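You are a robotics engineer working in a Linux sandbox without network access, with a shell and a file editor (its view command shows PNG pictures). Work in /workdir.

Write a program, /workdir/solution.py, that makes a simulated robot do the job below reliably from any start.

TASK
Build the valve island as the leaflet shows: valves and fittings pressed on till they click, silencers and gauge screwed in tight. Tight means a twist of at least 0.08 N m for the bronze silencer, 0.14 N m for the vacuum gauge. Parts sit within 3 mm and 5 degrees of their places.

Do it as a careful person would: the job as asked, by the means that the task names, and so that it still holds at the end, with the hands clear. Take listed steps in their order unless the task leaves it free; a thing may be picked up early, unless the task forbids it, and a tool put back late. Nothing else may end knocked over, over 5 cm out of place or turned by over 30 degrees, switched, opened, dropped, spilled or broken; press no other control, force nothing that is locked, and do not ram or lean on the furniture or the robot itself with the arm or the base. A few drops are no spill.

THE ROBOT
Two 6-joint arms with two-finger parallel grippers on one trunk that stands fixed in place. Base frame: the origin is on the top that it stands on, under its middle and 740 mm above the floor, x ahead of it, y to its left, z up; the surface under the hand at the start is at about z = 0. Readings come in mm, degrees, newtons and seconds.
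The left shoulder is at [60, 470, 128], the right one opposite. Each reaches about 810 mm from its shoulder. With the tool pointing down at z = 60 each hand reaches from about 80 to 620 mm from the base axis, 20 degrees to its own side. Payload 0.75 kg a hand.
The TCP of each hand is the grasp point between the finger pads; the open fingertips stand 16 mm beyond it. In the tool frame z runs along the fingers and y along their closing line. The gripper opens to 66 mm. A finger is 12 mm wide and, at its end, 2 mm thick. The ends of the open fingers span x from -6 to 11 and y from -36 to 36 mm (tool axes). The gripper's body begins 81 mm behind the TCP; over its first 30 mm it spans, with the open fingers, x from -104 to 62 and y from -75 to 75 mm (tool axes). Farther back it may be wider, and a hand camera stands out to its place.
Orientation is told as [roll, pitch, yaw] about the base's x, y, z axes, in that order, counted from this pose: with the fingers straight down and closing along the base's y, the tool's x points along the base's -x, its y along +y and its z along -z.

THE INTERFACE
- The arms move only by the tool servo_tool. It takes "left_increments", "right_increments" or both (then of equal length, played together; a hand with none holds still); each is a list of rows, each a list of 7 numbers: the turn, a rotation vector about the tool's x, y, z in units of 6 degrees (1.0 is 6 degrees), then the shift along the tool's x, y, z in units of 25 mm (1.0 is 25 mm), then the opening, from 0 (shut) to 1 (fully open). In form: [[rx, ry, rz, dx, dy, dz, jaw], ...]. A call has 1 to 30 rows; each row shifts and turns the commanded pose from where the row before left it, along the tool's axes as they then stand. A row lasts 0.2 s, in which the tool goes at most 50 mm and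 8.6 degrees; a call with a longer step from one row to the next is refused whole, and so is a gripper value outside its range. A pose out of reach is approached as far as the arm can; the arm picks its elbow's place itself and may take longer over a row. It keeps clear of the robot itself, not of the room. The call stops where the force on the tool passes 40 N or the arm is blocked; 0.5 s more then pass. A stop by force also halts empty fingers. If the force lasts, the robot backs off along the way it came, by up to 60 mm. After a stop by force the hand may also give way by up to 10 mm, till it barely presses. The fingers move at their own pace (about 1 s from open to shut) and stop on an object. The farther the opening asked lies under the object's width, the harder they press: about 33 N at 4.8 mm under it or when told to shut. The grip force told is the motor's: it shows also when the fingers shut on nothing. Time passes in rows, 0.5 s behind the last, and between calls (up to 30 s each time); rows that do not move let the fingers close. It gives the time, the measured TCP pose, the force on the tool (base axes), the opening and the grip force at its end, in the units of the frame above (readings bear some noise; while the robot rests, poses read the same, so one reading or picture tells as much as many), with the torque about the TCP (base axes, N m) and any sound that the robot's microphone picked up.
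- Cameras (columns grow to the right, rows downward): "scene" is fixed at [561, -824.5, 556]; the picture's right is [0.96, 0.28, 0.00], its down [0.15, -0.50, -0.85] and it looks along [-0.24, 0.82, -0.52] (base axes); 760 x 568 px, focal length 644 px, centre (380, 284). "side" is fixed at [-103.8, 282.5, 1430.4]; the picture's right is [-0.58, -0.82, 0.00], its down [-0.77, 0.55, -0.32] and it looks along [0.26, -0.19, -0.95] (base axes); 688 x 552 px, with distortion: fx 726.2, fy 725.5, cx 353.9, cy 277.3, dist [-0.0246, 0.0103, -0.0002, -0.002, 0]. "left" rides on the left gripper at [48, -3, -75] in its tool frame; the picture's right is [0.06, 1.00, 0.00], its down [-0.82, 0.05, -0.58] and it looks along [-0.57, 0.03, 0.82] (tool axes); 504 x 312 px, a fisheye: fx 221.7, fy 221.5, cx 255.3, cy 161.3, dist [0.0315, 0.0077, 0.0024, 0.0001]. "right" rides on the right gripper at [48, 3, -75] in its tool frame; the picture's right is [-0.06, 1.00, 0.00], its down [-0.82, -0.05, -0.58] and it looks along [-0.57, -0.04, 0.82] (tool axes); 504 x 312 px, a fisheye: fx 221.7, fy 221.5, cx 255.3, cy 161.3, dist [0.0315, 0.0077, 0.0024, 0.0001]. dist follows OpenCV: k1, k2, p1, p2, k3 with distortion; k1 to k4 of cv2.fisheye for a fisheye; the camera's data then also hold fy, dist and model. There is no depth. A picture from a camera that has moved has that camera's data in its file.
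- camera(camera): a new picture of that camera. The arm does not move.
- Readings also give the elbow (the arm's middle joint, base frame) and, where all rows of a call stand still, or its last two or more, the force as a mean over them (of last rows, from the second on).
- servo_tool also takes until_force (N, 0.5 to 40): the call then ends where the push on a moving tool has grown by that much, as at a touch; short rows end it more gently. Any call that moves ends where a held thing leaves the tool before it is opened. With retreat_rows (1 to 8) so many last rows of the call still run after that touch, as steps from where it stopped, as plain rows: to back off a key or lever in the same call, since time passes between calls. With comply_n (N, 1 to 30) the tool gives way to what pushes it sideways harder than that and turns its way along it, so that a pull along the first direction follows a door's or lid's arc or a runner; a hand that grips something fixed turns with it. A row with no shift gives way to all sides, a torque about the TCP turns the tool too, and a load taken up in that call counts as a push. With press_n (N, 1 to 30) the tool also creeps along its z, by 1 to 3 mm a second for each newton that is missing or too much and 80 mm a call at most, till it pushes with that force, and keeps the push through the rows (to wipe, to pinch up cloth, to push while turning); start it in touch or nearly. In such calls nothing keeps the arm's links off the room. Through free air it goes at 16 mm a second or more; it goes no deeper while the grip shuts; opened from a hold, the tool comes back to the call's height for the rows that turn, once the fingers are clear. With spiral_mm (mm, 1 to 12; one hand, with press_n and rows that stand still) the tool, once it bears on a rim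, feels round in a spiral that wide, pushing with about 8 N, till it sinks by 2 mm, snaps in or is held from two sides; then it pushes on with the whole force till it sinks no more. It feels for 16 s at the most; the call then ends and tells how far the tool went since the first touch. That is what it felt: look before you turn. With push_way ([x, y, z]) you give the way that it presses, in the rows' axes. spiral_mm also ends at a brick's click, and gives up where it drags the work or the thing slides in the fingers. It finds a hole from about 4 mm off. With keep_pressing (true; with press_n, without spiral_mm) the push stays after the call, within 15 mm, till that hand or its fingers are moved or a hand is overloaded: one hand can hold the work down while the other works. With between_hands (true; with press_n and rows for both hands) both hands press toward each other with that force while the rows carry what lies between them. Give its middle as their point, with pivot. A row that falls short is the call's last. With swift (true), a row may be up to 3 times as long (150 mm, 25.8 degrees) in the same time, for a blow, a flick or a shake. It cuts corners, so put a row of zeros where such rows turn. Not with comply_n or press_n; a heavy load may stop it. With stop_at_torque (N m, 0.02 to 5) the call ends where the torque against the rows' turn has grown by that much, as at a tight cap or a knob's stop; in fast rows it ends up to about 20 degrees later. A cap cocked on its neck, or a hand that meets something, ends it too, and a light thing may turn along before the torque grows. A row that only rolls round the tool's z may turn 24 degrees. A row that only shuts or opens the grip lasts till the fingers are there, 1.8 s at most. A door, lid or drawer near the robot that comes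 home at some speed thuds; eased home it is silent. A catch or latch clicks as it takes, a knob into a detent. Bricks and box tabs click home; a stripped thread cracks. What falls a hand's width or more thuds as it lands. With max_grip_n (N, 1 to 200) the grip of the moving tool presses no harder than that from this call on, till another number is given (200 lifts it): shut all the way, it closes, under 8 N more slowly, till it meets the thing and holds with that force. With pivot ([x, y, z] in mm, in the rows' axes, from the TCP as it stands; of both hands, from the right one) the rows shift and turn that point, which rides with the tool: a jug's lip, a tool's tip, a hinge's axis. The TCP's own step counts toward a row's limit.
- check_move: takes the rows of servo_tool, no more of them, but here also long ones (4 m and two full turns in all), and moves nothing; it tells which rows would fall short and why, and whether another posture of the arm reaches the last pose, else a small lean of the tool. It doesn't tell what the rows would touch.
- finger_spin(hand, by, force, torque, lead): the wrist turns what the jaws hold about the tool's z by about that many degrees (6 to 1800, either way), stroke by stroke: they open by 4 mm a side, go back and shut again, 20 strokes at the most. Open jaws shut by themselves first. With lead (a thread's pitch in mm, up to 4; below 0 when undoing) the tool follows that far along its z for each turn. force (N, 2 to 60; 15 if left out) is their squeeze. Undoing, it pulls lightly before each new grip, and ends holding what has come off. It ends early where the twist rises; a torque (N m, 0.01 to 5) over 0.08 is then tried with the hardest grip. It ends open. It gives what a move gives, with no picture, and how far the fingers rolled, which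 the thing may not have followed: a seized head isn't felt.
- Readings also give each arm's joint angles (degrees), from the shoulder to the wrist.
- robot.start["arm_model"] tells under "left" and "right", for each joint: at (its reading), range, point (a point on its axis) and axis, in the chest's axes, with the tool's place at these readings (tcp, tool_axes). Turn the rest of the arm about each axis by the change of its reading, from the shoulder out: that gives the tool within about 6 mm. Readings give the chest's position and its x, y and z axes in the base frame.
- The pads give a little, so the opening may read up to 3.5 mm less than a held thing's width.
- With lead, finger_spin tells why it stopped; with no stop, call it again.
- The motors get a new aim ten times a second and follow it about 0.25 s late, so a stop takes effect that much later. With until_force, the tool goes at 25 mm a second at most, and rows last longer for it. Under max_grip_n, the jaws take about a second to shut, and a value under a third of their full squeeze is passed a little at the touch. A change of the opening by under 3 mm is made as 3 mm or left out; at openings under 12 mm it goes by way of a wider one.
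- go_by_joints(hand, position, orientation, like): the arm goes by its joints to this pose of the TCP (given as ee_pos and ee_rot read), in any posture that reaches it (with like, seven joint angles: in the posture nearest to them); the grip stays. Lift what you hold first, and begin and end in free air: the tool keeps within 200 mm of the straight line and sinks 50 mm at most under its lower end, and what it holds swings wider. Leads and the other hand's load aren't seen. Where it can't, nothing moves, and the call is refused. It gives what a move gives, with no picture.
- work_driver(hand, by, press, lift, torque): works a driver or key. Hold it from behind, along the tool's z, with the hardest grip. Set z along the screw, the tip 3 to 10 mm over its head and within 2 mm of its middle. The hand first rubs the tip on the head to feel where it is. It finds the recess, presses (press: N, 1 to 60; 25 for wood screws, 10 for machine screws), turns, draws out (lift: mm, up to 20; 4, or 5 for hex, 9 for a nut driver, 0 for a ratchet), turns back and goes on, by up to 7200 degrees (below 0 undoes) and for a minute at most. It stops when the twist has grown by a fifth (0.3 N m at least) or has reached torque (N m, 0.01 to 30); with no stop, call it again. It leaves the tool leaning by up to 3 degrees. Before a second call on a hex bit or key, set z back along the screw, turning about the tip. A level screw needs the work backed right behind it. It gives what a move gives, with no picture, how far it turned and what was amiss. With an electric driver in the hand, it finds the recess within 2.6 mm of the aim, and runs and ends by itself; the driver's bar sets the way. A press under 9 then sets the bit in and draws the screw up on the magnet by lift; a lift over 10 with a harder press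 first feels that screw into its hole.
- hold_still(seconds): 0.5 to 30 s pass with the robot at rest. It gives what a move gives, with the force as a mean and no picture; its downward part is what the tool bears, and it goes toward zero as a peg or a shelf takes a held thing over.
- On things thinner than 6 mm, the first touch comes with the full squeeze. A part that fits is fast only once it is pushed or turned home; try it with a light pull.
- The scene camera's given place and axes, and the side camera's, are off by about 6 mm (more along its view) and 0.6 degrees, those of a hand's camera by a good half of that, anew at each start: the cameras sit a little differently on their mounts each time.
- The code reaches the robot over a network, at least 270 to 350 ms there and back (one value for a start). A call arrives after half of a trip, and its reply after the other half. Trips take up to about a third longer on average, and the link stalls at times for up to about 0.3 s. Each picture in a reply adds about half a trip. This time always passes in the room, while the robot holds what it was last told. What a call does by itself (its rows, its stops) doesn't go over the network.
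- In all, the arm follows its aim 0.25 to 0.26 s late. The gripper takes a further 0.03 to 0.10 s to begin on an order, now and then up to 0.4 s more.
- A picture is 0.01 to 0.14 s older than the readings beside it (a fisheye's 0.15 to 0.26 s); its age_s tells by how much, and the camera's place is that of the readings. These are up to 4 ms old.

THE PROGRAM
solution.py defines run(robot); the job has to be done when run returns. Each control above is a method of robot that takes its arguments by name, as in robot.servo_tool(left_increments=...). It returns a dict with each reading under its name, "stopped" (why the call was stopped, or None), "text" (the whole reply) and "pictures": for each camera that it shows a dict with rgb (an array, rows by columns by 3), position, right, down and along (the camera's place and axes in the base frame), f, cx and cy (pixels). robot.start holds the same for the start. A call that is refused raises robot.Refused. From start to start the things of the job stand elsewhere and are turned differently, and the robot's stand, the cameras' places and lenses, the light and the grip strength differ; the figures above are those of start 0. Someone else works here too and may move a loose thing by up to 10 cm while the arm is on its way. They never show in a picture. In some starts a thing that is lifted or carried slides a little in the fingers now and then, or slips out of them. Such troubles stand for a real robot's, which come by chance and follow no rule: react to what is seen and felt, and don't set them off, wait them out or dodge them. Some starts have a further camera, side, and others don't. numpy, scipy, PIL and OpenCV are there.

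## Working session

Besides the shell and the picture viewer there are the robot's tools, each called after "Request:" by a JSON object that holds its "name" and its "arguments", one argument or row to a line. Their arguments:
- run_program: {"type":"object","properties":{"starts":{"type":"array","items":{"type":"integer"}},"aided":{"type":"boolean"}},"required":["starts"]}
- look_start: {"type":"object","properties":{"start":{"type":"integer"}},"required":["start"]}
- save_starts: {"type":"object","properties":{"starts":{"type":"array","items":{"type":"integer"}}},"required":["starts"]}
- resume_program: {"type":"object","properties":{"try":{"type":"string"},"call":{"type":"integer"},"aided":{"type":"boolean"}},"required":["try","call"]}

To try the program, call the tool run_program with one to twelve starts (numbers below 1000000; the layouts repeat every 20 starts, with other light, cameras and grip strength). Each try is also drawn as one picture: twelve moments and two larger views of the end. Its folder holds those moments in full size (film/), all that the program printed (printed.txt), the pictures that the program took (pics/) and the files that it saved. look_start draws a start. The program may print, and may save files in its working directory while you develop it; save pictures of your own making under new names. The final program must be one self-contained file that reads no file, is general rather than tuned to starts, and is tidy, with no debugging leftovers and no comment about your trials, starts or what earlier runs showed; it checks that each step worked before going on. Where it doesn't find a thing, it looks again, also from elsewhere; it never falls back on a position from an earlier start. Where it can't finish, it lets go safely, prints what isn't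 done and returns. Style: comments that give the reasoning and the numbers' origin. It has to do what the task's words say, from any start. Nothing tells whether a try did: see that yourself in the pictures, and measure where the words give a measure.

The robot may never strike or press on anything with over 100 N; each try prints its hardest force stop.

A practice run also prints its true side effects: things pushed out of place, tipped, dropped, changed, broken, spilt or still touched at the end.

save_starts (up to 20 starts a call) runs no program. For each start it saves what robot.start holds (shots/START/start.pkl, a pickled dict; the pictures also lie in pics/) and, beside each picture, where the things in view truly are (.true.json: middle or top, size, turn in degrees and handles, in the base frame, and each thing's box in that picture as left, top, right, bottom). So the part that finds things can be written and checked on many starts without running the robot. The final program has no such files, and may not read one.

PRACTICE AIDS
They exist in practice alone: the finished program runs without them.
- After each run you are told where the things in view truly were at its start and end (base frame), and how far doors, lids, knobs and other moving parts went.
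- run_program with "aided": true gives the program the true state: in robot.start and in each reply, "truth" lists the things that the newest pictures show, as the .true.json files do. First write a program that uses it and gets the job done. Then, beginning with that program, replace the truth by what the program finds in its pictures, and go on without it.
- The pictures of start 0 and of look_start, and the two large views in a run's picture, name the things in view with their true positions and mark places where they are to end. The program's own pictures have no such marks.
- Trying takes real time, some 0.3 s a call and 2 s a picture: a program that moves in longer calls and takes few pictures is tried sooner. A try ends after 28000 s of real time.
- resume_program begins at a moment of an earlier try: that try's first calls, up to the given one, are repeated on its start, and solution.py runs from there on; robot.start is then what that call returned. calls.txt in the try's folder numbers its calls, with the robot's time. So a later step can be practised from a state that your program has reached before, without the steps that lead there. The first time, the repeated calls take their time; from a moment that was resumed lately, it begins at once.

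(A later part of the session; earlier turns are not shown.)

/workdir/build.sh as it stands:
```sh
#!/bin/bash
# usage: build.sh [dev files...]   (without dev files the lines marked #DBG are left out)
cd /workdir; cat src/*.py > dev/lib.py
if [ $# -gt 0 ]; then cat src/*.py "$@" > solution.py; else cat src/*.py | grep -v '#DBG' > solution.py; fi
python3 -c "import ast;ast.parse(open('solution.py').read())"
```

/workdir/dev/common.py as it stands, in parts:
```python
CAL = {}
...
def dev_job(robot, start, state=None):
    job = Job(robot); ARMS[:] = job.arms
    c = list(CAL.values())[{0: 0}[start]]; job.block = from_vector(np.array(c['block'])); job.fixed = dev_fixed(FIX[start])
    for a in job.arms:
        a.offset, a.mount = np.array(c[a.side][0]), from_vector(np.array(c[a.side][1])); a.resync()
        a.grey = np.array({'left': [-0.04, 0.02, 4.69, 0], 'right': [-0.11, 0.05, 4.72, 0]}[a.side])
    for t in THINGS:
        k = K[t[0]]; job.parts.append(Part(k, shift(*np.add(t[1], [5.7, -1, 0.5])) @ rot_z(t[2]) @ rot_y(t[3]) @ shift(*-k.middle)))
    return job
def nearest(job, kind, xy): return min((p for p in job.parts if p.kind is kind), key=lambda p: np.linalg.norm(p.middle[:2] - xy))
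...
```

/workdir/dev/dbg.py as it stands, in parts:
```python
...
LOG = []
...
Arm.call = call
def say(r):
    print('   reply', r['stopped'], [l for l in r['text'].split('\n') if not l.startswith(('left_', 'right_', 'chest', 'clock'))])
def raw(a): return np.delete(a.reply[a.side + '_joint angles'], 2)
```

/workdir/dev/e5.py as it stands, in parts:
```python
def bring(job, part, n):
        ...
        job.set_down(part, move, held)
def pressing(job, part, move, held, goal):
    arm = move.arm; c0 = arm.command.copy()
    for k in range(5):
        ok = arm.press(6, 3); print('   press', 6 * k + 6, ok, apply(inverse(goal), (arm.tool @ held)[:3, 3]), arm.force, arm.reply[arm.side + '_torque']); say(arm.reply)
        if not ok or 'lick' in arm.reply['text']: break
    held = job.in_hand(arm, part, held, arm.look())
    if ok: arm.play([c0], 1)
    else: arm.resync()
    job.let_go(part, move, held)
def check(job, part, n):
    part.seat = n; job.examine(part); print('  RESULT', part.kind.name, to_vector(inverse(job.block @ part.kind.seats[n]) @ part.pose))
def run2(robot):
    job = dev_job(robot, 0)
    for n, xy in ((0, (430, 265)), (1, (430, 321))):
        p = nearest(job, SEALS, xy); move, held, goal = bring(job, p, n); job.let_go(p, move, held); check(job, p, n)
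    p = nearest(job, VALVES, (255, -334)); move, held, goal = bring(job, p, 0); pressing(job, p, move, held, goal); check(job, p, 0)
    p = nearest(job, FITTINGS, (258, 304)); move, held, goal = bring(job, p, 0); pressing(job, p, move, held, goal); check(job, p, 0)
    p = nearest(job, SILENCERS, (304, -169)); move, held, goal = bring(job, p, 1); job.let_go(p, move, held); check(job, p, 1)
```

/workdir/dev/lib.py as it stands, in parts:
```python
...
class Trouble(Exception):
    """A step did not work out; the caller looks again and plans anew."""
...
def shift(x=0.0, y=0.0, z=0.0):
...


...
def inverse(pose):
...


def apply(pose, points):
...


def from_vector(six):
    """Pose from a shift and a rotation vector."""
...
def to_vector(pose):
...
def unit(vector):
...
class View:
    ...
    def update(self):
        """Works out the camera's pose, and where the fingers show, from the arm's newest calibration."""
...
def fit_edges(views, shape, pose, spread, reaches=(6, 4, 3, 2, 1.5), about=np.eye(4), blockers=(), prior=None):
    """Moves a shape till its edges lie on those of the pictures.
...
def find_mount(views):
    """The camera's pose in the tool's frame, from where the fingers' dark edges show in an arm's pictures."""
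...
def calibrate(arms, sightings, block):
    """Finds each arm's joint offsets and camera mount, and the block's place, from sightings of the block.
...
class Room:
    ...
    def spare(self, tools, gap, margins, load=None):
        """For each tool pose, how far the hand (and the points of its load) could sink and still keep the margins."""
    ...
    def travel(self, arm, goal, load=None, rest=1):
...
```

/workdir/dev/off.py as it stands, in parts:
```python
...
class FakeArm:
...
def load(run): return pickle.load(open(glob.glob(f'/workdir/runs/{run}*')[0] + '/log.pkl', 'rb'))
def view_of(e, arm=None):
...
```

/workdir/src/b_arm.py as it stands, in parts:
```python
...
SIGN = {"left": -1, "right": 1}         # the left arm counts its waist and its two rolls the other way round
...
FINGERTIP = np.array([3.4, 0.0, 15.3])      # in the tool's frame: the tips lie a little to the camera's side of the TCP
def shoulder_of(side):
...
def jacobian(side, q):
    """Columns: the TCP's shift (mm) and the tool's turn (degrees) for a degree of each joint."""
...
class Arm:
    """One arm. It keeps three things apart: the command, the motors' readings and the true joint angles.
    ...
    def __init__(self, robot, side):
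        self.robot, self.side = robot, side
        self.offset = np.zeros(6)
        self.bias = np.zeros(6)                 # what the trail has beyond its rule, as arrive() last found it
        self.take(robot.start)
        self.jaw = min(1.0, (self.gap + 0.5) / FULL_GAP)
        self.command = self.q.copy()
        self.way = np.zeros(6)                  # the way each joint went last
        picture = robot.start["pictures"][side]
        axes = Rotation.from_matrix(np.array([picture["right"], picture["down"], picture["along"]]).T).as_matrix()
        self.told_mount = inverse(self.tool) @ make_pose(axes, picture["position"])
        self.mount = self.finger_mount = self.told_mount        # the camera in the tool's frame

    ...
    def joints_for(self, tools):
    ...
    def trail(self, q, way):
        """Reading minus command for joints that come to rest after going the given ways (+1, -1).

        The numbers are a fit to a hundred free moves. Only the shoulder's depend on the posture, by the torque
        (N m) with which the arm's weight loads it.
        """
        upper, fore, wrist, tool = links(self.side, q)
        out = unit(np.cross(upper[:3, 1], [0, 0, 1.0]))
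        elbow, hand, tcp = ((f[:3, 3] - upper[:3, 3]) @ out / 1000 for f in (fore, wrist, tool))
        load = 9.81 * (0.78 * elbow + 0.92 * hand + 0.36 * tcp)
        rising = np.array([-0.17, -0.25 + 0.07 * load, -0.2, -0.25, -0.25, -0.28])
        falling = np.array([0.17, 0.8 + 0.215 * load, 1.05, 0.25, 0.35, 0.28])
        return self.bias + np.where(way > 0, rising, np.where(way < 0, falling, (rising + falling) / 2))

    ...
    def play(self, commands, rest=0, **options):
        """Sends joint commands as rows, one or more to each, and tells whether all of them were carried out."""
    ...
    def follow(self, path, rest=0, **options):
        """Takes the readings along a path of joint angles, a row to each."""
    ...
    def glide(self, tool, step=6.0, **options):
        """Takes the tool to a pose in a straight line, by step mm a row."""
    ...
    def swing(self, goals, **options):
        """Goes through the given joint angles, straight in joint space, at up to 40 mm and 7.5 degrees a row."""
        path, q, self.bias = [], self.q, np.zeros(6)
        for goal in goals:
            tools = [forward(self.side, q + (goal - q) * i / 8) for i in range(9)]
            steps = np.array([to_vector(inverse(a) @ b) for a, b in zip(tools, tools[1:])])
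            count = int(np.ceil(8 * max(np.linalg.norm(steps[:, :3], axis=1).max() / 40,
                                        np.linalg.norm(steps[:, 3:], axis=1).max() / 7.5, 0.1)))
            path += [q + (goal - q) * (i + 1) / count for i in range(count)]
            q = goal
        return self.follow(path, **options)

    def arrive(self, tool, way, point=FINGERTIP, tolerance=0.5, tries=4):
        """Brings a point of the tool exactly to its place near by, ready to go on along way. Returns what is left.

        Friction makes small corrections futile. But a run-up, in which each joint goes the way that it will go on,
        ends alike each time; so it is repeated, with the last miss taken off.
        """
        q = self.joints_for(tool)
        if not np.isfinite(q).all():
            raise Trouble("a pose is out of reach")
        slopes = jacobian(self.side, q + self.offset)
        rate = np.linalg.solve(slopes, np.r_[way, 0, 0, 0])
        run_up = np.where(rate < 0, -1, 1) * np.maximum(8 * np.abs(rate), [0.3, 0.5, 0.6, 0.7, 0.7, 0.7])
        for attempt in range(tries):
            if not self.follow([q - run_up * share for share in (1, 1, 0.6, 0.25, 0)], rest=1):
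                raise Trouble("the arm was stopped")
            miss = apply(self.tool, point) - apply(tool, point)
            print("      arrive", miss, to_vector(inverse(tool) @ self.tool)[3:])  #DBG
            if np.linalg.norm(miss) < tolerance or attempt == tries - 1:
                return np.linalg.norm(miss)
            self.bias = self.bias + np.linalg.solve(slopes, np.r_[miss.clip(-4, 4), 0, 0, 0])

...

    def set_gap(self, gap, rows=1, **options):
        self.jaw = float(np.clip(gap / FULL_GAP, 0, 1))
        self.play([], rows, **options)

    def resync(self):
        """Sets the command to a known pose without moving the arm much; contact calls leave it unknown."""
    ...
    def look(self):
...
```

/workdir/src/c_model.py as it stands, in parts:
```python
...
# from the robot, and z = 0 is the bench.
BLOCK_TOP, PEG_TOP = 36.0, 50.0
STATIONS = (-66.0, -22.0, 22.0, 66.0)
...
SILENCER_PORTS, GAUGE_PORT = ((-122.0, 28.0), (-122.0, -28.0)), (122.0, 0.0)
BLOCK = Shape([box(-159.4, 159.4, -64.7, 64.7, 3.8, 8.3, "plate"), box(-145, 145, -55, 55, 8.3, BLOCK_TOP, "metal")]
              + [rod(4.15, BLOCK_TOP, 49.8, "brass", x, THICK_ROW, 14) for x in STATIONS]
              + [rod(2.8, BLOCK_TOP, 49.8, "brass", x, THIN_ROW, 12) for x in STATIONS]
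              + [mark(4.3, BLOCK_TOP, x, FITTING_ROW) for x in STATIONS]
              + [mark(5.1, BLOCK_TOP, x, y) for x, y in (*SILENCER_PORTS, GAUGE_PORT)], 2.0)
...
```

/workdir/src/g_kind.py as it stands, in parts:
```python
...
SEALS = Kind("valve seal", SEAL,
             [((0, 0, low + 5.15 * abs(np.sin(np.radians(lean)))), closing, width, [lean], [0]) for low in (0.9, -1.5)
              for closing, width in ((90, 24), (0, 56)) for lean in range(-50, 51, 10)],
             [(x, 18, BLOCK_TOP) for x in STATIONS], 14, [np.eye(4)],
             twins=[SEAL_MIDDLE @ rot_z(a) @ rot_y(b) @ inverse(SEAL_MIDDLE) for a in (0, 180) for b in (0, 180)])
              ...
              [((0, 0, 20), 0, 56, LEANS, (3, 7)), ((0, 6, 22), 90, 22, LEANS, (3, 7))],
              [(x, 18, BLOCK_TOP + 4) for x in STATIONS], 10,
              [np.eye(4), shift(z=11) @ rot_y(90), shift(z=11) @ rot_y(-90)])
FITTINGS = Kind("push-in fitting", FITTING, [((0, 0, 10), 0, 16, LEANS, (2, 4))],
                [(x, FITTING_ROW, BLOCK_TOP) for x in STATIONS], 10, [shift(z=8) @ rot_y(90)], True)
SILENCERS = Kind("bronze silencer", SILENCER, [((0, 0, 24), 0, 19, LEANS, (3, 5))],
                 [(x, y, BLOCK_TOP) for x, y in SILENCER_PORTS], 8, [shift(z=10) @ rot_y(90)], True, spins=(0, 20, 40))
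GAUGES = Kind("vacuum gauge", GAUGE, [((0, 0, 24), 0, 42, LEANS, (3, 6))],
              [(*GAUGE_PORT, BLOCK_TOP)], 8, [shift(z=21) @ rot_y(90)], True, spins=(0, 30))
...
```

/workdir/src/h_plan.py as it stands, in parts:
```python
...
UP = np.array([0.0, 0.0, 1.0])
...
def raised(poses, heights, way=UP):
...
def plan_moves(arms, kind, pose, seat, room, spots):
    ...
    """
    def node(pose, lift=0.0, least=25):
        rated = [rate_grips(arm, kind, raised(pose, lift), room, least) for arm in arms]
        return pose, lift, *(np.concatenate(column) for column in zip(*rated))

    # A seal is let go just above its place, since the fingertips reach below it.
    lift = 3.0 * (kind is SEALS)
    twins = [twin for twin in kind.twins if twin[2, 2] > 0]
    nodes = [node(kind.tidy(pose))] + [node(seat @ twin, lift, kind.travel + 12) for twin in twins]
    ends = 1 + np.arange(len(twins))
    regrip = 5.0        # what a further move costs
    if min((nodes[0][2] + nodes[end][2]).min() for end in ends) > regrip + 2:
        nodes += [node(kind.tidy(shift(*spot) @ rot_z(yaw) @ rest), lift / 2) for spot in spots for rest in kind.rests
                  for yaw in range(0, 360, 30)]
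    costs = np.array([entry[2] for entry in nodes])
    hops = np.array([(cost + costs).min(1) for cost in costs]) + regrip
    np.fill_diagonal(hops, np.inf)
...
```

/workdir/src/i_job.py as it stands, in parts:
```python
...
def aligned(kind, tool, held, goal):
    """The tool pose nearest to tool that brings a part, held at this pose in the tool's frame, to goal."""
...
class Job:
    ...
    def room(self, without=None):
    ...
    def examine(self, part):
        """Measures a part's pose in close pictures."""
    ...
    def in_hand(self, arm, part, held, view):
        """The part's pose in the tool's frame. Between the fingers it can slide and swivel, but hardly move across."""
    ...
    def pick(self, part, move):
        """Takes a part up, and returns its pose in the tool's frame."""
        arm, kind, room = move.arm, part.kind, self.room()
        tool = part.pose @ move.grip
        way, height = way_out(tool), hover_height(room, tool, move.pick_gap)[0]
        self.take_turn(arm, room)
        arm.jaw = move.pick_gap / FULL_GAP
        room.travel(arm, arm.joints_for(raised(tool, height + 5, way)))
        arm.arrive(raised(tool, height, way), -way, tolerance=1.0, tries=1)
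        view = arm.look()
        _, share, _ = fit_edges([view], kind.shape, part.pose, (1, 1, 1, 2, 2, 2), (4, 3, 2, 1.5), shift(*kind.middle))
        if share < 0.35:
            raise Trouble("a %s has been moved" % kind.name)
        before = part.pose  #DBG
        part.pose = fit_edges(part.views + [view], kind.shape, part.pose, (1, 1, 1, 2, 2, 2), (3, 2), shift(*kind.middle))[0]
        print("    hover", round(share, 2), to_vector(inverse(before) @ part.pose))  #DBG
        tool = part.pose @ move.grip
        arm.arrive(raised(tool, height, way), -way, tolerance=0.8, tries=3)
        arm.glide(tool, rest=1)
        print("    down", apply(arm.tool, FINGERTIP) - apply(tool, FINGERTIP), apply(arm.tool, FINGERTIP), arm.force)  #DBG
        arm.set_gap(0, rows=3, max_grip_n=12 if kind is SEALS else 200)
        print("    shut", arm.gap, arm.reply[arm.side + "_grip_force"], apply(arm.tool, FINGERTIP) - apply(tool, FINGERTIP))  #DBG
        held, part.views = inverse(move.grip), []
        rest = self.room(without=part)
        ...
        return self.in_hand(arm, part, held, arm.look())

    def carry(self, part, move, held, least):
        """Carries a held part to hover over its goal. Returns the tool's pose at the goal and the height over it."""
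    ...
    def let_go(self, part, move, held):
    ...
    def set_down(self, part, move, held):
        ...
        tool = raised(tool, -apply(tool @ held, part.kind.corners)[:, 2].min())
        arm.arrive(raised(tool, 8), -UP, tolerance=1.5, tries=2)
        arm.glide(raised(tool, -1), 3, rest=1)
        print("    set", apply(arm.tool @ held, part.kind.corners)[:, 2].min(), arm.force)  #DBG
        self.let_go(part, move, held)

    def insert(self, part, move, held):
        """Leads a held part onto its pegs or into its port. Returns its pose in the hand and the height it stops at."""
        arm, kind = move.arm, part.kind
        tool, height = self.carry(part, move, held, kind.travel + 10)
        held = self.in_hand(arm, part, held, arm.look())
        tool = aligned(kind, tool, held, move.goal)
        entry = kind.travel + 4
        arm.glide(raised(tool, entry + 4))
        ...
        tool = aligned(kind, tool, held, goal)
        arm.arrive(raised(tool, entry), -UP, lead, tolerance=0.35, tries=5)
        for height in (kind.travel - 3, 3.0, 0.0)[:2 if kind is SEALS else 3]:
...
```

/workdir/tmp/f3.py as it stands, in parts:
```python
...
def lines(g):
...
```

Request:
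{"name": "run_program", "arguments": {
  "starts": [0]
}}

```text
start 0: the program ran to its end; ended at 188 s after 86 calls; force stops 0; side effects: none; picture: runs/009_start0/film.png
truly, at the start (base frame, mm): manifold block middle [401.0, 42.0, 25.0], turned -88.0 degrees; valve seal middle [430.0, 433.0, 18.0], turned -90.0 degrees; valve seal middle [430.0, 377.0, 18.0], turned -90.0 degrees; valve seal middle [430.0, 321.0, 18.0], turned -90.0 degrees; valve seal middle [430.0, 265.0, 18.0], turned -90.0 degrees; solenoid valve middle [386.0, -184.0, 19.0], turned 108.0 degrees; push-in fitting middle [524.0, 449.0, 8.0], turned -91.0 degrees; solenoid valve middle [509.0, -233.0, 18.0], turned 0.0 degrees; push-in fitting middle [483.0, 252.0, 16.0], turned 174.0 degrees; solenoid valve middle [255.0, -334.0, 19.0], turned 99.0 degrees; push-in fitting middle [486.0, 345.0, 16.0], turned -112.0 degrees; solenoid valve middle [216.0, -250.0, 15.0], turned 180.0 degrees; push-in fitting middle [258.0, 304.0, 16.0], turned -142.0 degrees; bronze silencer middle [240.0, -172.0, 18.0], turned 76.0 degrees; bronze silencer middle [304.0, -169.0, 18.0], turned 170.0 degrees; vacuum gauge middle [532.0, -374.0, 21.0], turned 90.0 degrees
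truly, at the end (base frame, mm): manifold block middle [401.0, 42.0, 25.0], turned -88.0 degrees; valve seal middle [430.0, 433.0, 18.0], turned -90.0 degrees; valve seal middle [430.0, 377.0, 18.0], turned -90.0 degrees; valve seal middle [430.0, 321.0, 18.0], turned -90.0 degrees; valve seal middle [430.0, 265.0, 18.0], turned -90.0 degrees; solenoid valve middle [386.0, -184.0, 19.0], turned 108.0 degrees; push-in fitting middle [524.0, 449.0, 8.0], turned -91.0 degrees; solenoid valve middle [509.0, -233.0, 18.0], turned 0.0 degrees; push-in fitting middle [483.0, 252.0, 16.0], turned 174.0 degrees; solenoid valve middle [255.0, -334.0, 19.0], turned 99.0 degrees; push-in fitting middle [486.0, 345.0, 16.0], turned -112.0 degrees; solenoid valve middle [216.0, -250.0, 15.0], turned 180.0 degrees; push-in fitting middle [258.0, 304.0, 16.0], turned -142.0 degrees; bronze silencer middle [240.0, -172.0, 18.0], turned 76.0 degrees; bronze silencer middle [304.0, -169.0, 18.0], turned 170.0 degrees; vacuum gauge middle [532.0, -374.0, 21.0], turned 90.0 degrees
```

```bash
cd /workdir && cat runs/009_start0/printed.txt | cut -c1-220 | grep -v '^ *$'
```

```text
left [ 0.    0.04  0.13  0.   -0.17 -0.  ]
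fast miss [-1.28 -0.92 -0.26] q-c [-0.06  0.24 -0.02 -0.1   0.21  0.29] dq [ 0.11 -0.07  0.18  0.15 -0.14  0.01]
fast miss [0.16 0.67 0.67] q-c [-0.24  0.26 -0.25 -0.25  0.51  0.12] dq [-0.07 -0.05 -0.05 -0.    0.16 -0.16]
fast miss [ 0.33 -0.97  0.3 ] q-c [-0.11  0.61 -0.78 -0.28  0.75  0.34] dq [ 0.06  0.3  -0.58 -0.03  0.4   0.06]
fast miss [-0.91 -1.43 -1.56] q-c [ 0.01  0.23  0.25 -0.24 -0.29  0.28] dq [ 0.18 -0.08  0.45  0.01 -0.64  0.  ]
fast miss [-0.51 -0.27 -0.09] q-c [-0.09  0.28 -0.13 -0.28  0.31  0.29] dq [ 0.08 -0.03  0.07 -0.03 -0.04  0.01]
slow miss [-1.55 -1.34 -1.49] q-c [-0.06  0.32  0.09  0.03  0.03  0.23] dq [ 0.11  0.    0.29  0.28 -0.32 -0.05]
slow miss [-1.62 -1.31 -2.33] q-c [ 0.02  0.41  0.08 -0.16  0.04  0.39] dq [ 0.19  0.1   0.28  0.09 -0.31  0.11]
slow miss [-0.66 -0.69 -1.29] q-c [-0.02  0.29  0.09 -0.36 -0.01  0.33] dq [ 0.15 -0.02  0.29 -0.11 -0.36  0.05]
slow miss [-0.65 -0.95 -2.21] q-c [-0.1   0.61 -0.29 -0.12  0.34  0.23] dq [ 0.07  0.3  -0.09  0.13 -0.01 -0.05]
slow miss [-1.06 -0.39 -2.92] q-c [-0.06  0.49  0.06 -0.24  0.11  0.4 ] dq [ 0.11  0.17  0.26  0.01 -0.24  0.12]
big miss [-1.13 -1.57 -1.9 ] q-c [ 0.06  0.46 -0.09 -0.28  0.1   0.46] dq [ 0.23  0.15  0.11 -0.03 -0.25  0.18]
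big miss [-0.34 -1.36 -2.05] q-c [-0.02  0.72 -0.52 -0.28  0.46  0.23] dq [ 0.15  0.41 -0.32 -0.03  0.11 -0.05]
big miss [-1.19 -1.63 -2.31] q-c [ 0.13  0.58 -0.22 -0.45  0.23  0.51] dq [ 0.3   0.27 -0.02 -0.2  -0.12  0.23]
big miss [-1.52 -1.33 -3.27] q-c [ 0.05  0.44  0.21 -0.24 -0.16  0.3 ] dq [ 0.22  0.13  0.41  0.01 -0.51  0.02]
big miss [-1.87 -2.38 -3.43] q-c [ 0.11  0.57  0.02 -0.12 -0.08  0.52] dq [ 0.28  0.26  0.22  0.13 -0.43  0.24]
down miss [-2.07 -2.24 -3.6 ] q-c [ 0.13  0.58  0.03 -0.15 -0.02  0.53] dq [ 0.3   0.29  0.28  0.1  -0.44  0.25]
down miss [-2.09 -2.22 -3.33] q-c [ 0.13  0.56  0.02 -0.15 -0.    0.53] dq [ 0.3   0.28  0.32  0.1  -0.49  0.25]
down miss [-2.08 -2.28 -3.6 ] q-c [ 0.14  0.57  0.05 -0.16 -0.06  0.49] dq [ 0.31  0.31  0.4   0.09 -0.61  0.2 ]
down miss [-2.2  -2.07 -3.58] q-c [ 0.13  0.55  0.08 -0.16 -0.03  0.49] dq [ 0.3   0.3   0.48  0.09 -0.65  0.2 ]
down miss [-2.5  -2.15 -3.48] q-c [ 0.14  0.56  0.05 -0.13  0.05  0.49] dq [ 0.31  0.32  0.5   0.13 -0.63  0.2 ]
down miss [-2.61 -2.14 -3.4 ] q-c [ 0.15  0.53  0.09 -0.12  0.03  0.5 ] dq [ 0.32  0.31  0.59  0.13 -0.72  0.2 ]
down miss [-2.64 -2.11 -4.36] q-c [ 0.16  0.59  0.16 -0.14 -0.07  0.45] dq [ 0.33  0.39  0.71  0.11 -0.88  0.16]
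down miss [-2.88 -2.1  -4.24] q-c [ 0.18  0.57  0.18 -0.15 -0.04  0.51] dq [ 0.35  0.38  0.78  0.1  -0.92  0.21]
side miss [-3.17 -2.2  -4.42] q-c [ 0.21  0.57  0.2  -0.15 -0.04  0.5 ] dq [ 0.32  0.39  0.81  0.11 -0.92  0.15]
side miss [-3.68 -2.47 -4.63] q-c [ 0.26  0.59  0.22 -0.13 -0.02  0.51] dq [ 0.32  0.4   0.82  0.13 -0.89  0.1 ]
side miss [-3.98 -2.84 -4.89] q-c [ 0.3   0.61  0.22 -0.09 -0.04  0.55] dq [ 0.3   0.43  0.82  0.17 -0.91  0.08]
side miss [-4.46 -3.07 -5.  ] q-c [ 0.36  0.59  0.29 -0.09 -0.07  0.6 ] dq [ 0.3   0.41  0.89  0.17 -0.94  0.08]
side miss [-4.83 -3.37 -5.42] q-c [ 0.42  0.62  0.32 -0.13 -0.1   0.67] dq [ 0.31  0.44  0.91  0.14 -0.97  0.09]
side miss [-4.32 -3.05 -5.77] q-c [ 0.36  0.67  0.31 -0.13 -0.13  0.56] dq [ 0.19  0.49  0.9   0.14 -1.   -0.07]
side miss [-4.4  -2.97 -5.98] q-c [ 0.35  0.68  0.31 -0.1  -0.12  0.58] dq [ 0.12  0.51  0.91  0.17 -0.98 -0.11]
side miss [-4.5  -2.81 -6.27] q-c [ 0.34  0.68  0.39 -0.11 -0.16  0.56] dq [ 0.06  0.5   0.97  0.17 -1.02 -0.19]
side miss [-4.52 -2.77 -6.45] q-c [ 0.34  0.69  0.4  -0.11 -0.16  0.59] dq [ 0.01  0.51  0.99  0.17 -1.02 -0.22]
side miss [-4.61 -2.81 -6.75] q-c [ 0.35  0.69  0.45 -0.11 -0.22  0.57] dq [-0.04  0.52  1.04  0.16 -1.08 -0.29]
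side miss [-4.71 -2.85 -6.93] q-c [ 0.36  0.7   0.47 -0.11 -0.23  0.6 ] dq [-0.08  0.53  1.05  0.17 -1.09 -0.32]
side miss [-4.83 -3.04 -7.01] q-c [ 0.39  0.72  0.44 -0.11 -0.22  0.59] dq [-0.12  0.55  1.02  0.17 -1.07 -0.38]
side miss [-4.8  -2.81 -7.21] q-c [ 0.37  0.71  0.5  -0.11 -0.26  0.56] dq [-0.2   0.54  1.08  0.18 -1.11 -0.47]
side miss [-4.88 -2.85 -7.77] q-c [ 0.37  0.77  0.51 -0.09 -0.28  0.59] dq [-0.25  0.6   1.09  0.19 -1.12 -0.5 ]
wait miss [-4.83 -2.58 -8.24] q-c [ 0.35  0.81  0.53 -0.12 -0.27  0.58] dq [-0.26  0.64  1.11  0.17 -1.12 -0.51]
wait miss [-4.98 -2.28 -8.52] q-c [ 0.34  0.79  0.62 -0.11 -0.3   0.62] dq [-0.28  0.62  1.2   0.18 -1.15 -0.47]
wait miss [-4.99 -2.13 -8.9 ] q-c [ 0.32  0.84  0.62 -0.08 -0.27  0.61] dq [-0.3   0.67  1.19  0.21 -1.12 -0.48]
right [-0.    0.04  0.11  0.11 -0.1  -0.16]
fast miss [ 1.05 -1.6  -1.84] q-c [-0.01  0.39  0.11 -0.07  0.34 -0.29] dq [-0.18 -0.01  0.31  0.18 -0.01 -0.57]
fast miss [-0.45 -0.77 -0.1 ] q-c [ 0.1   0.26  0.08 -0.    0.43 -0.07] dq [-0.07 -0.13  0.28  0.25  0.08 -0.35]
fast miss [-0.32 -1.26 -2.66] q-c [ 0.05  0.42  0.19  0.06  0.45 -0.39] dq [-0.12  0.02  0.39  0.31  0.1  -0.67]
fast miss [ 0.39 -1.7  -2.05] q-c [ 0.06  0.28  0.28 -0.25  0.27 -0.01] dq [-0.11 -0.12  0.48  0.   -0.08 -0.29]
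fast miss [ 0.79 -0.89  0.9 ] q-c [ 0.05  0.41 -0.5  -0.59  0.75  0.4 ] dq [-0.12  0.01 -0.3  -0.34  0.4   0.12]
slow miss [ 0.73 -0.96 -0.22] q-c [ 0.04  0.4  -0.22 -0.27  0.54  0.01] dq [-0.13  0.01 -0.02 -0.02  0.19 -0.27]
slow miss [ 0.05 -1.46 -1.24] q-c [-0.02  0.4  -0.01  0.06  0.67 -0.11] dq [-0.19  0.    0.19  0.31  0.32 -0.39]
slow miss [ 0.17 -1.41 -2.37] q-c [ 0.06  0.37  0.18 -0.17  0.36 -0.11] dq [-0.11 -0.02  0.38  0.08  0.01 -0.39]
slow miss [ 0.13 -1.48 -1.33] q-c [ 0.06  0.26  0.22 -0.15  0.34 -0.18] dq [-0.11 -0.14  0.42  0.1  -0.01 -0.46]
slow miss [-0.14 -1.57 -0.15] q-c [ 0.06  0.17  0.18 -0.18  0.47 -0.22] dq [-0.11 -0.23  0.38  0.07  0.12 -0.5 ]
big miss [ 0.05 -2.05 -2.05] q-c [-0.01  0.24  0.42  0.13  0.37 -0.5 ] dq [-0.18 -0.16  0.62  0.38  0.02 -0.78]
big miss [-0.52 -1.81 -0.6 ] q-c [ 0.06 -0.01  0.68  0.24  0.13 -0.71] dq [-0.11 -0.4   0.88  0.49 -0.22 -0.99]
big miss [ 0.32 -1.78 -1.36] q-c [-0.02  0.4  -0.09 -0.25  0.74 -0.29] dq [-0.19  0.    0.11 -0.    0.39 -0.57]
big miss [ 0.02 -2.04 -1.86] q-c [ 0.04  0.16  0.49 -0.04  0.25 -0.49] dq [-0.13 -0.23  0.69  0.21 -0.1  -0.77]
big miss [ 0.07 -2.09 -0.43] q-c [-0.03  0.19  0.21 -0.04  0.59 -0.62] dq [-0.2  -0.21  0.41  0.21  0.24 -0.9 ]
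down miss [ 0.08 -2.25 -0.69] q-c [-0.04  0.19  0.25 -0.    0.6  -0.72] dq [-0.21 -0.19  0.49  0.29  0.21 -1.07]
down miss [ 0.1  -2.59 -1.07] q-c [-0.07  0.17  0.31 -0.03  0.64 -0.67] dq [-0.24 -0.19  0.6   0.31  0.2  -1.08]
down miss [ 0.24 -2.42 -1.13] q-c [-0.05  0.19  0.29 -0.07  0.57 -0.59] dq [-0.22 -0.15  0.62  0.31  0.09 -1.06]
down miss [ 0.63 -2.8  -1.71] q-c [-0.08  0.2   0.34 -0.14  0.53 -0.53] dq [-0.25 -0.13  0.72  0.29  0.01 -1.07]
down miss [ 0.67 -2.98 -1.72] q-c [-0.09  0.18  0.36 -0.16  0.55 -0.47] dq [-0.26 -0.13  0.79  0.31 -0.01 -1.07]
down miss [ 0.56 -2.71 -1.6 ] q-c [-0.05  0.19  0.33 -0.2   0.51 -0.4 ] dq [-0.22 -0.1   0.8   0.32 -0.09 -1.07]
down miss [ 0.62 -2.82 -1.71] q-c [-0.06  0.19  0.32 -0.28  0.53 -0.31] dq [-0.23 -0.08  0.83  0.29 -0.11 -1.05]
down miss [ 0.57 -2.98 -2.49] q-c [-0.05  0.19  0.45 -0.23  0.45 -0.38] dq [-0.22 -0.06  1.01  0.38 -0.23 -1.18]
side miss [ 1.16 -3.29 -2.95] q-c [-0.12  0.25  0.43 -0.2   0.46 -0.41] dq [-0.23 -0.03  1.02  0.4  -0.27 -1.18]
side miss [ 1.53 -3.64 -3.43] q-c [-0.16  0.27  0.45 -0.18  0.48 -0.46] dq [-0.23 -0.02  1.08  0.4  -0.31 -1.2 ]
side miss [ 2.1  -3.97 -3.71] q-c [-0.23  0.33  0.41 -0.16  0.52 -0.47] dq [-0.24  0.01  1.08  0.42 -0.31 -1.19]
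side miss [ 2.4  -4.2  -3.86] q-c [-0.27  0.35  0.37 -0.17  0.57 -0.49] dq [-0.23  0.01  1.09  0.39 -0.31 -1.17]
side miss [ 2.43 -3.89 -4.11] q-c [-0.24  0.39  0.37 -0.12  0.47 -0.61] dq [-0.16  0.03  1.13  0.44 -0.46 -1.26]
side miss [ 2.72 -4.07 -4.68] q-c [-0.27  0.45  0.35 -0.14  0.49 -0.6 ] dq [-0.13  0.07  1.14  0.41 -0.49 -1.23]
side miss [ 2.05 -3.73 -5.07] q-c [-0.22  0.47  0.36 -0.12  0.51 -0.65] dq [-0.02  0.07  1.2   0.41 -0.53 -1.25]
side miss [ 2.5  -3.95 -5.36] q-c [-0.26  0.51  0.35 -0.11  0.5  -0.68] dq [-0.01  0.09  1.22  0.41 -0.59 -1.26]
side miss [ 2.96 -4.38 -5.65] q-c [-0.33  0.55  0.32 -0.09  0.58 -0.73] dq [-0.03  0.1   1.23  0.42 -0.55 -1.27]
side miss [ 3.05 -4.23 -5.94] q-c [-0.31  0.56  0.35 -0.08  0.48 -0.75] dq [ 0.04  0.1   1.3   0.42 -0.7  -1.27]
side miss [ 2.39 -3.81 -6.61] q-c [-0.23  0.59  0.41 -0.06  0.41 -0.78] dq [ 0.16  0.11  1.4   0.43 -0.83 -1.27]
side miss [ 2.39 -3.89 -7.06] q-c [-0.24  0.63  0.41 -0.06  0.43 -0.8 ] dq [ 0.21  0.13  1.43  0.42 -0.85 -1.26]
side miss [ 2.75 -4.21 -7.35] q-c [-0.28  0.64  0.44 -0.04  0.43 -0.82] dq [ 0.22  0.11  1.51  0.43 -0.91 -1.25]
side miss [ 2.84 -4.35 -7.72] q-c [-0.31  0.68  0.43 -0.03  0.47 -0.85] dq [ 0.25  0.13  1.53  0.43 -0.91 -1.25]
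wait miss [ 2.59 -4.23 -8.71] q-c [-0.27  0.72  0.5  -0.03  0.38 -0.84] dq [ 0.29  0.17  1.61  0.42 -1.   -1.24]
wait miss [ 2.43 -4.23 -9.19] q-c [-0.26  0.76  0.51 -0.02  0.41 -0.86] dq [ 0.29  0.21  1.62  0.43 -0.97 -1.26]
wait miss [ 2.24 -4.26 -9.72] q-c [-0.24  0.75  0.59 -0.04  0.35 -0.84] dq [ 0.31  0.2   1.7   0.42 -1.03 -1.24]
```

```bash
cd /workdir
python3 - <<'E'
s=open('src/b_arm.py').read()
s=s.replace('''        self.bias = np.zeros(6)                 # what the trail has beyond its rule, as arrive() last found it
''','').replace("return self.bias + np.where","return np.where").replace("path, q, self.bias = [], self.q, np.zeros(6)","path, q = [], self.q")
a=s.index("    def arrive("); b=s.index("    def set_gap(")
s=s[:a]+'''    def nudge(self, step, force=0.0, rest=0):
        """Shifts the command by step (mm, base frame) at 3 mm a row, and has it push down with force newtons more.

        The joints are springs. Just lowering the command would push sideways too, so each joint is wound up by the
        torque that the push needs of it. Their stiffness (N m a radian) was measured against the bench.
        """
        slopes = jacobian(self.side, self.q + self.offset)
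        turn = np.linalg.solve(slopes, np.r_[step, 0, 0, 0])
        self.way = np.where(np.abs(turn) > 0.02, np.sign(turn), self.way)
        turn += np.degrees(-force * np.degrees(slopes[2]) / 1000 / [230, 230, 230, 120, 120, 120])
        rows = int(max(np.linalg.norm(step) / 3, abs(force) / 4)) + 1
        return self.play([self.command + turn * (i + 1) / rows for i in range(rows)], rest)

    def funnel(self, tool, way, point=FINGERTIP, length=12.0):
        """Brings a point of the tool exactly to its place, coming along way from about length mm off.

        A joint that turns back must first cross its friction, which makes corrections on the spot futile. So the hand
        comes in by ever smaller steps, each aimed anew, on a slant that keeps the waist turning one way.
        """
        goal = apply(tool, point)
        across = unit(np.cross([0, 0, 1.0], goal - shoulder_of(self.side))) * SIGN[self.side] * (self.way[0] or 1)
        slant = -way * length - across * length / 4
        tools = np.array([shift(*slant * share) @ tool for share in (1.4, 1.4, 1.2, 1.0)])
        if not np.isfinite(self.joints_for(tools)).all() or not self.follow(self.joints_for(tools)):
            raise Trouble("the arm can't come near")
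        for share in (0.65, 0.35, 0.15, 0.0):
            print("      funnel", apply(self.tool, point) - goal, end="")  #DBG
            if not self.nudge(goal + slant * share - apply(self.tool, point)):
                raise Trouble("the arm was stopped")
        print(" ->", apply(self.tool, point) - goal, to_vector(inverse(tool) @ self.tool)[3:])  #DBG
        return apply(self.tool, point) - goal

'''+s[b:]
open('src/b_arm.py','w').write(s)
s=open('src/c_model.py').read()
s=s.replace("BLOCK_TOP, PEG_TOP = 36.0, 50.0","BLOCK_TOP = 35.0").replace("3.8, 8.3, \"plate\"","2.8, 7.3, \"plate\"").replace("55, 8.3, BLOCK_TOP","55, 7.3, BLOCK_TOP").replace("49.8","48.8")
open('src/c_model.py','w').write(s)
s=open('src/g_kind.py').read()
s=s.replace("STATIONS], 14,","STATIONS], 15,").replace("STATIONS], 10,\n              [np.eye","STATIONS], 11,\n              [np.eye")
open('src/g_kind.py','w').write(s)
s=open('src/i_job.py').read()
s=s.replace('''        room.travel(arm, arm.joints_for(raised(tool, height + 5, way)))
        arm.arrive(raised(tool, height, way), -way, tolerance=1.0, tries=1)
''','''        room.travel(arm, arm.joints_for(raised(tool, height + 5, way)))
''')
s=s.replace('''        arm.arrive(raised(tool, height, way), -way, tolerance=0.8, tries=3)
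        arm.glide(tool, rest=1)
''','''        entry = max(4, -room.spare(tool, move.pick_gap, (6, 1, 6, 3))[0])
        arm.funnel(raised(tool, entry, way), -way)
        arm.nudge(apply(tool, FINGERTIP) - apply(arm.tool, FINGERTIP) + 0.5 * way)
''')
s=s.replace('''        arm.arrive(raised(tool, 8), -UP, tolerance=1.5, tries=2)
        arm.glide(raised(tool, -1), 3, rest=1)
''','''        arm.glide(raised(tool, 6))
        arm.nudge(raised(tool, -1)[:3, 3] - arm.tool[:3, 3], rest=1)
''')
a=s.index("        entry = kind.travel + 4"); b=s.index("        view = arm.look()\n        held = self.in_hand(arm, part, held, view)")
s=s[:a]+'''        entry = kind.travel + 1.5
        lead = held[:3, 3] - held[:3, 2] * (kind.travel if kind.is_round else 0)       # the part's end that goes first
'''+s[b:]
s=s.replace('''        tool, height = self.carry(part, move, held, kind.travel + 10)
        held = self.in_hand(arm, part, held, arm.look())
        tool = aligned(kind, tool, held, move.goal)
''','''        tool, height = self.carry(part, move, held, kind.travel + 18)
''')
a=s.index("        arm.arrive(raised(tool, entry), -UP, lead, tolerance=0.35")
s=s[:a]+'''        arm.funnel(raised(tool, entry), -UP, lead)
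        for height in (kind.travel - 4, 3.0, 0.0)[:2 if kind is SEALS else 3]:
            arm.nudge(-UP * (entry - height))
            entry = height
            print("    insert", height, apply(inverse(goal), (arm.tool @ held)[:3, 3]), arm.force, arm.reply[arm.side + "_torque"]); say(arm.reply)  #DBG
        return held, goal
'''
open('src/i_job.py','w').write(s)
s=open('src/h_plan.py').read()
s=s.replace("kind.travel + 12","kind.travel + 18")
open('src/h_plan.py','w').write(s)
s=open('dev/dbg.py').read()
s=s[:s.index("def say(r)")]+'''def say(r):
    t = [l for l in r['text'].split('\\n') if not l.startswith(('left_', 'right_', 'chest', 'clock', 'left joints', 'right joints'))]
    if t or r['stopped']: print('      reply', r['stopped'], t)
'''
open('dev/dbg.py','w').write(s)
E
./build.sh; cat > tmp/recal.py <<'E'
import sys; sys.path.insert(0,'dev')
from off import *
exec('CAL={}\n'+open('dev/cal.py').read()); lines=[]
for st,c in zip((0,12,4,9),list(CAL.values())):
    E=[e for e in load(f'007_start{st}') if e['kind']=='cam' and e['tag']=='cal']; block=from_vector(np.array(c['block'])); arms=[]; sight=[]
    for h in('left','right'):
        es=[e for e in E if e['h']==h]; a=FakeArm(h,es[0]['told']); V=[view_of(e,a) for e in es]; a.finger_mount=find_mount(V); a.offset,a.mount=np.array(c[h][0]),from_vector(np.array(c[h][1])); arms.append(a)
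        for v in V:
            v.update(); p,sh,cov=fit_edges([v],BLOCK,block,(10,10,10,5,5,5),(5,4,3,2,2,1.5))
            if sh>.5: sight.append((v,inverse(v.camera)@p,cov))
    block,m=calibrate(arms,sight,block); r4=lambda v:[round(float(x),3) for x in v]
    print(st,len(sight),m.mean(),to_vector(block),[t['centre'] for t in E[0]['truth'] if t['name']=='manifold block'])
    lines.append('CAL[%d] = %r'%(st,dict(block=r4(to_vector(block)),**{a.side:(r4(a.offset),r4(to_vector(a.mount))) for a in arms})))
open('dev/cal2.py','w').write('\n'.join(lines)+'\n')
E
python3 tmp/recal.py; sed -i 's/c = list(CAL.values())\[{0: 0}\[start\]\]/c = CAL[start]/' dev/common.py
python3 - <<'E'
s=open('/workdir/dev/e5.py').read()
s=s[:s.index('def pressing')]+'''def pressing(job, part, move, held, goal):
    arm = move.arm; c0 = arm.command.copy(); ok = True
    for k in range(10):
        if 'snap' in arm.reply['text']: break
        ok = arm.nudge(0 * UP, 3, rest=1); print('   press', 3 * k + 3, ok, apply(inverse(goal), (arm.tool @ held)[:3, 3]), arm.force, arm.reply[arm.side + '_torque']); say(arm.reply)
        if not ok: break
    if ok: arm.play([arm.q - arm.trail(arm.q, 0 * arm.q)], 1); arm.way *= 0
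    else: arm.resync()
    held = job.in_hand(arm, part, held, arm.look())
    job.let_go(part, move, held)
def check(job, part, n):
    part.seat = n; part.pose = job.block @ part.kind.seats[n]
    try: job.examine(part)
    except Trouble as e: print(e)
    print('  RESULT', part.kind.name, to_vector(inverse(job.block @ part.kind.seats[n]) @ part.pose), len([e for e in LOG]))
def run2(robot):
    job = dev_job(robot, 0)
    p = nearest(job, FITTINGS, (258, 304)); move, held, goal = bring(job, p, 0); pressing(job, p, move, held, goal); check(job, p, 0)
    p = nearest(job, FITTINGS, (483, 252)); move, held, goal = bring(job, p, 2); pressing(job, p, move, held, goal); check(job, p, 2)
    p = nearest(job, SILENCERS, (304, -169)); move, held, goal = bring(job, p, 1); job.let_go(p, move, held); check(job, p, 1)
    p = nearest(job, GAUGES, (304, -169)); move, held, goal = bring(job, p, 0); job.let_go(p, move, held); check(job, p, 0)
'''
open('/workdir/dev/e5.py','w').write(s)
E
./build.sh dev/dbg.py dev/common.py dev/cal2.py dev/e5.py
```

```text
0 18 1.1097360096308897 [406.84  40.96   0.     0.     0.   -87.7 ] [[401.0, 42.0, 25.0]]
12 18 1.4224960269056306 [396.06 -57.34   0.     0.     0.   -83.11] [[395.0, -56.0, 25.0]]
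4 18 0.9463288550657522 [400.43 -13.04   0.    -0.    -0.   -90.47] [[403.0, -11.0, 25.0]]
9 18 0.9684213439588637 [364.01 100.5    0.     0.     0.   -88.03] [[368.0, 100.0, 25.0]]
```

Request:
{"name": "run_program", "arguments": {
  "starts": [0],
  "aided": true
}}

```text
start 0: the program ran to its end; ended at 427 s after 216 calls; force stops 0; side effects: none; picture: runs/010_start0/film.png
truly, at the start (base frame, mm): manifold block middle [401.0, 42.0, 25.0], turned -88.0 degrees; valve seal middle [430.0, 433.0, 18.0], turned -90.0 degrees; valve seal middle [430.0, 377.0, 18.0], turned -90.0 degrees; valve seal middle [430.0, 321.0, 18.0], turned -90.0 degrees; valve seal middle [430.0, 265.0, 18.0], turned -90.0 degrees; solenoid valve middle [386.0, -184.0, 19.0], turned 108.0 degrees; push-in fitting middle [524.0, 449.0, 8.0], turned -91.0 degrees; solenoid valve middle [509.0, -233.0, 18.0], turned 0.0 degrees; push-in fitting middle [483.0, 252.0, 16.0], turned 174.0 degrees; solenoid valve middle [255.0, -334.0, 19.0], turned 99.0 degrees; push-in fitting middle [486.0, 345.0, 16.0], turned -112.0 degrees; solenoid valve middle [216.0, -250.0, 15.0], turned 180.0 degrees; push-in fitting middle [258.0, 304.0, 16.0], turned -142.0 degrees; bronze silencer middle [240.0, -172.0, 18.0], turned 76.0 degrees; bronze silencer middle [304.0, -169.0, 18.0], turned 170.0 degrees; vacuum gauge middle [532.0, -374.0, 21.0], turned 90.0 degrees
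truly, at the end (base frame, mm): manifold block middle [401.0, 42.0, 25.0], turned -88.0 degrees; valve seal middle [430.0, 433.0, 18.0], turned -90.0 degrees; valve seal middle [430.0, 377.0, 18.0], turned -90.0 degrees; valve seal middle [430.0, 321.0, 18.0], turned -90.0 degrees; valve seal middle [430.0, 265.0, 18.0], turned -90.0 degrees; solenoid valve middle [386.0, -184.0, 19.0], turned 107.0 degrees; push-in fitting middle [524.0, 449.0, 8.0], turned -91.0 degrees; solenoid valve middle [509.0, -233.0, 18.0], turned 0.0 degrees; push-in fitting middle [366.0, 19.0, 41.0], turned 134.0 degrees; solenoid valve middle [255.0, -334.0, 19.0], turned 98.0 degrees; push-in fitting middle [483.0, 345.0, 16.0], turned 176.0 degrees; solenoid valve middle [216.0, -250.0, 15.0], turned 180.0 degrees; push-in fitting middle [362.0, 107.0, 41.0], turned -117.0 degrees; bronze silencer middle [240.0, -172.0, 18.0], turned 76.0 degrees; bronze silencer middle [352.0, 159.0, 45.0], turned -86.0 degrees; vacuum gauge middle [406.0, -80.0, 51.0], turned 88.0 degrees
```

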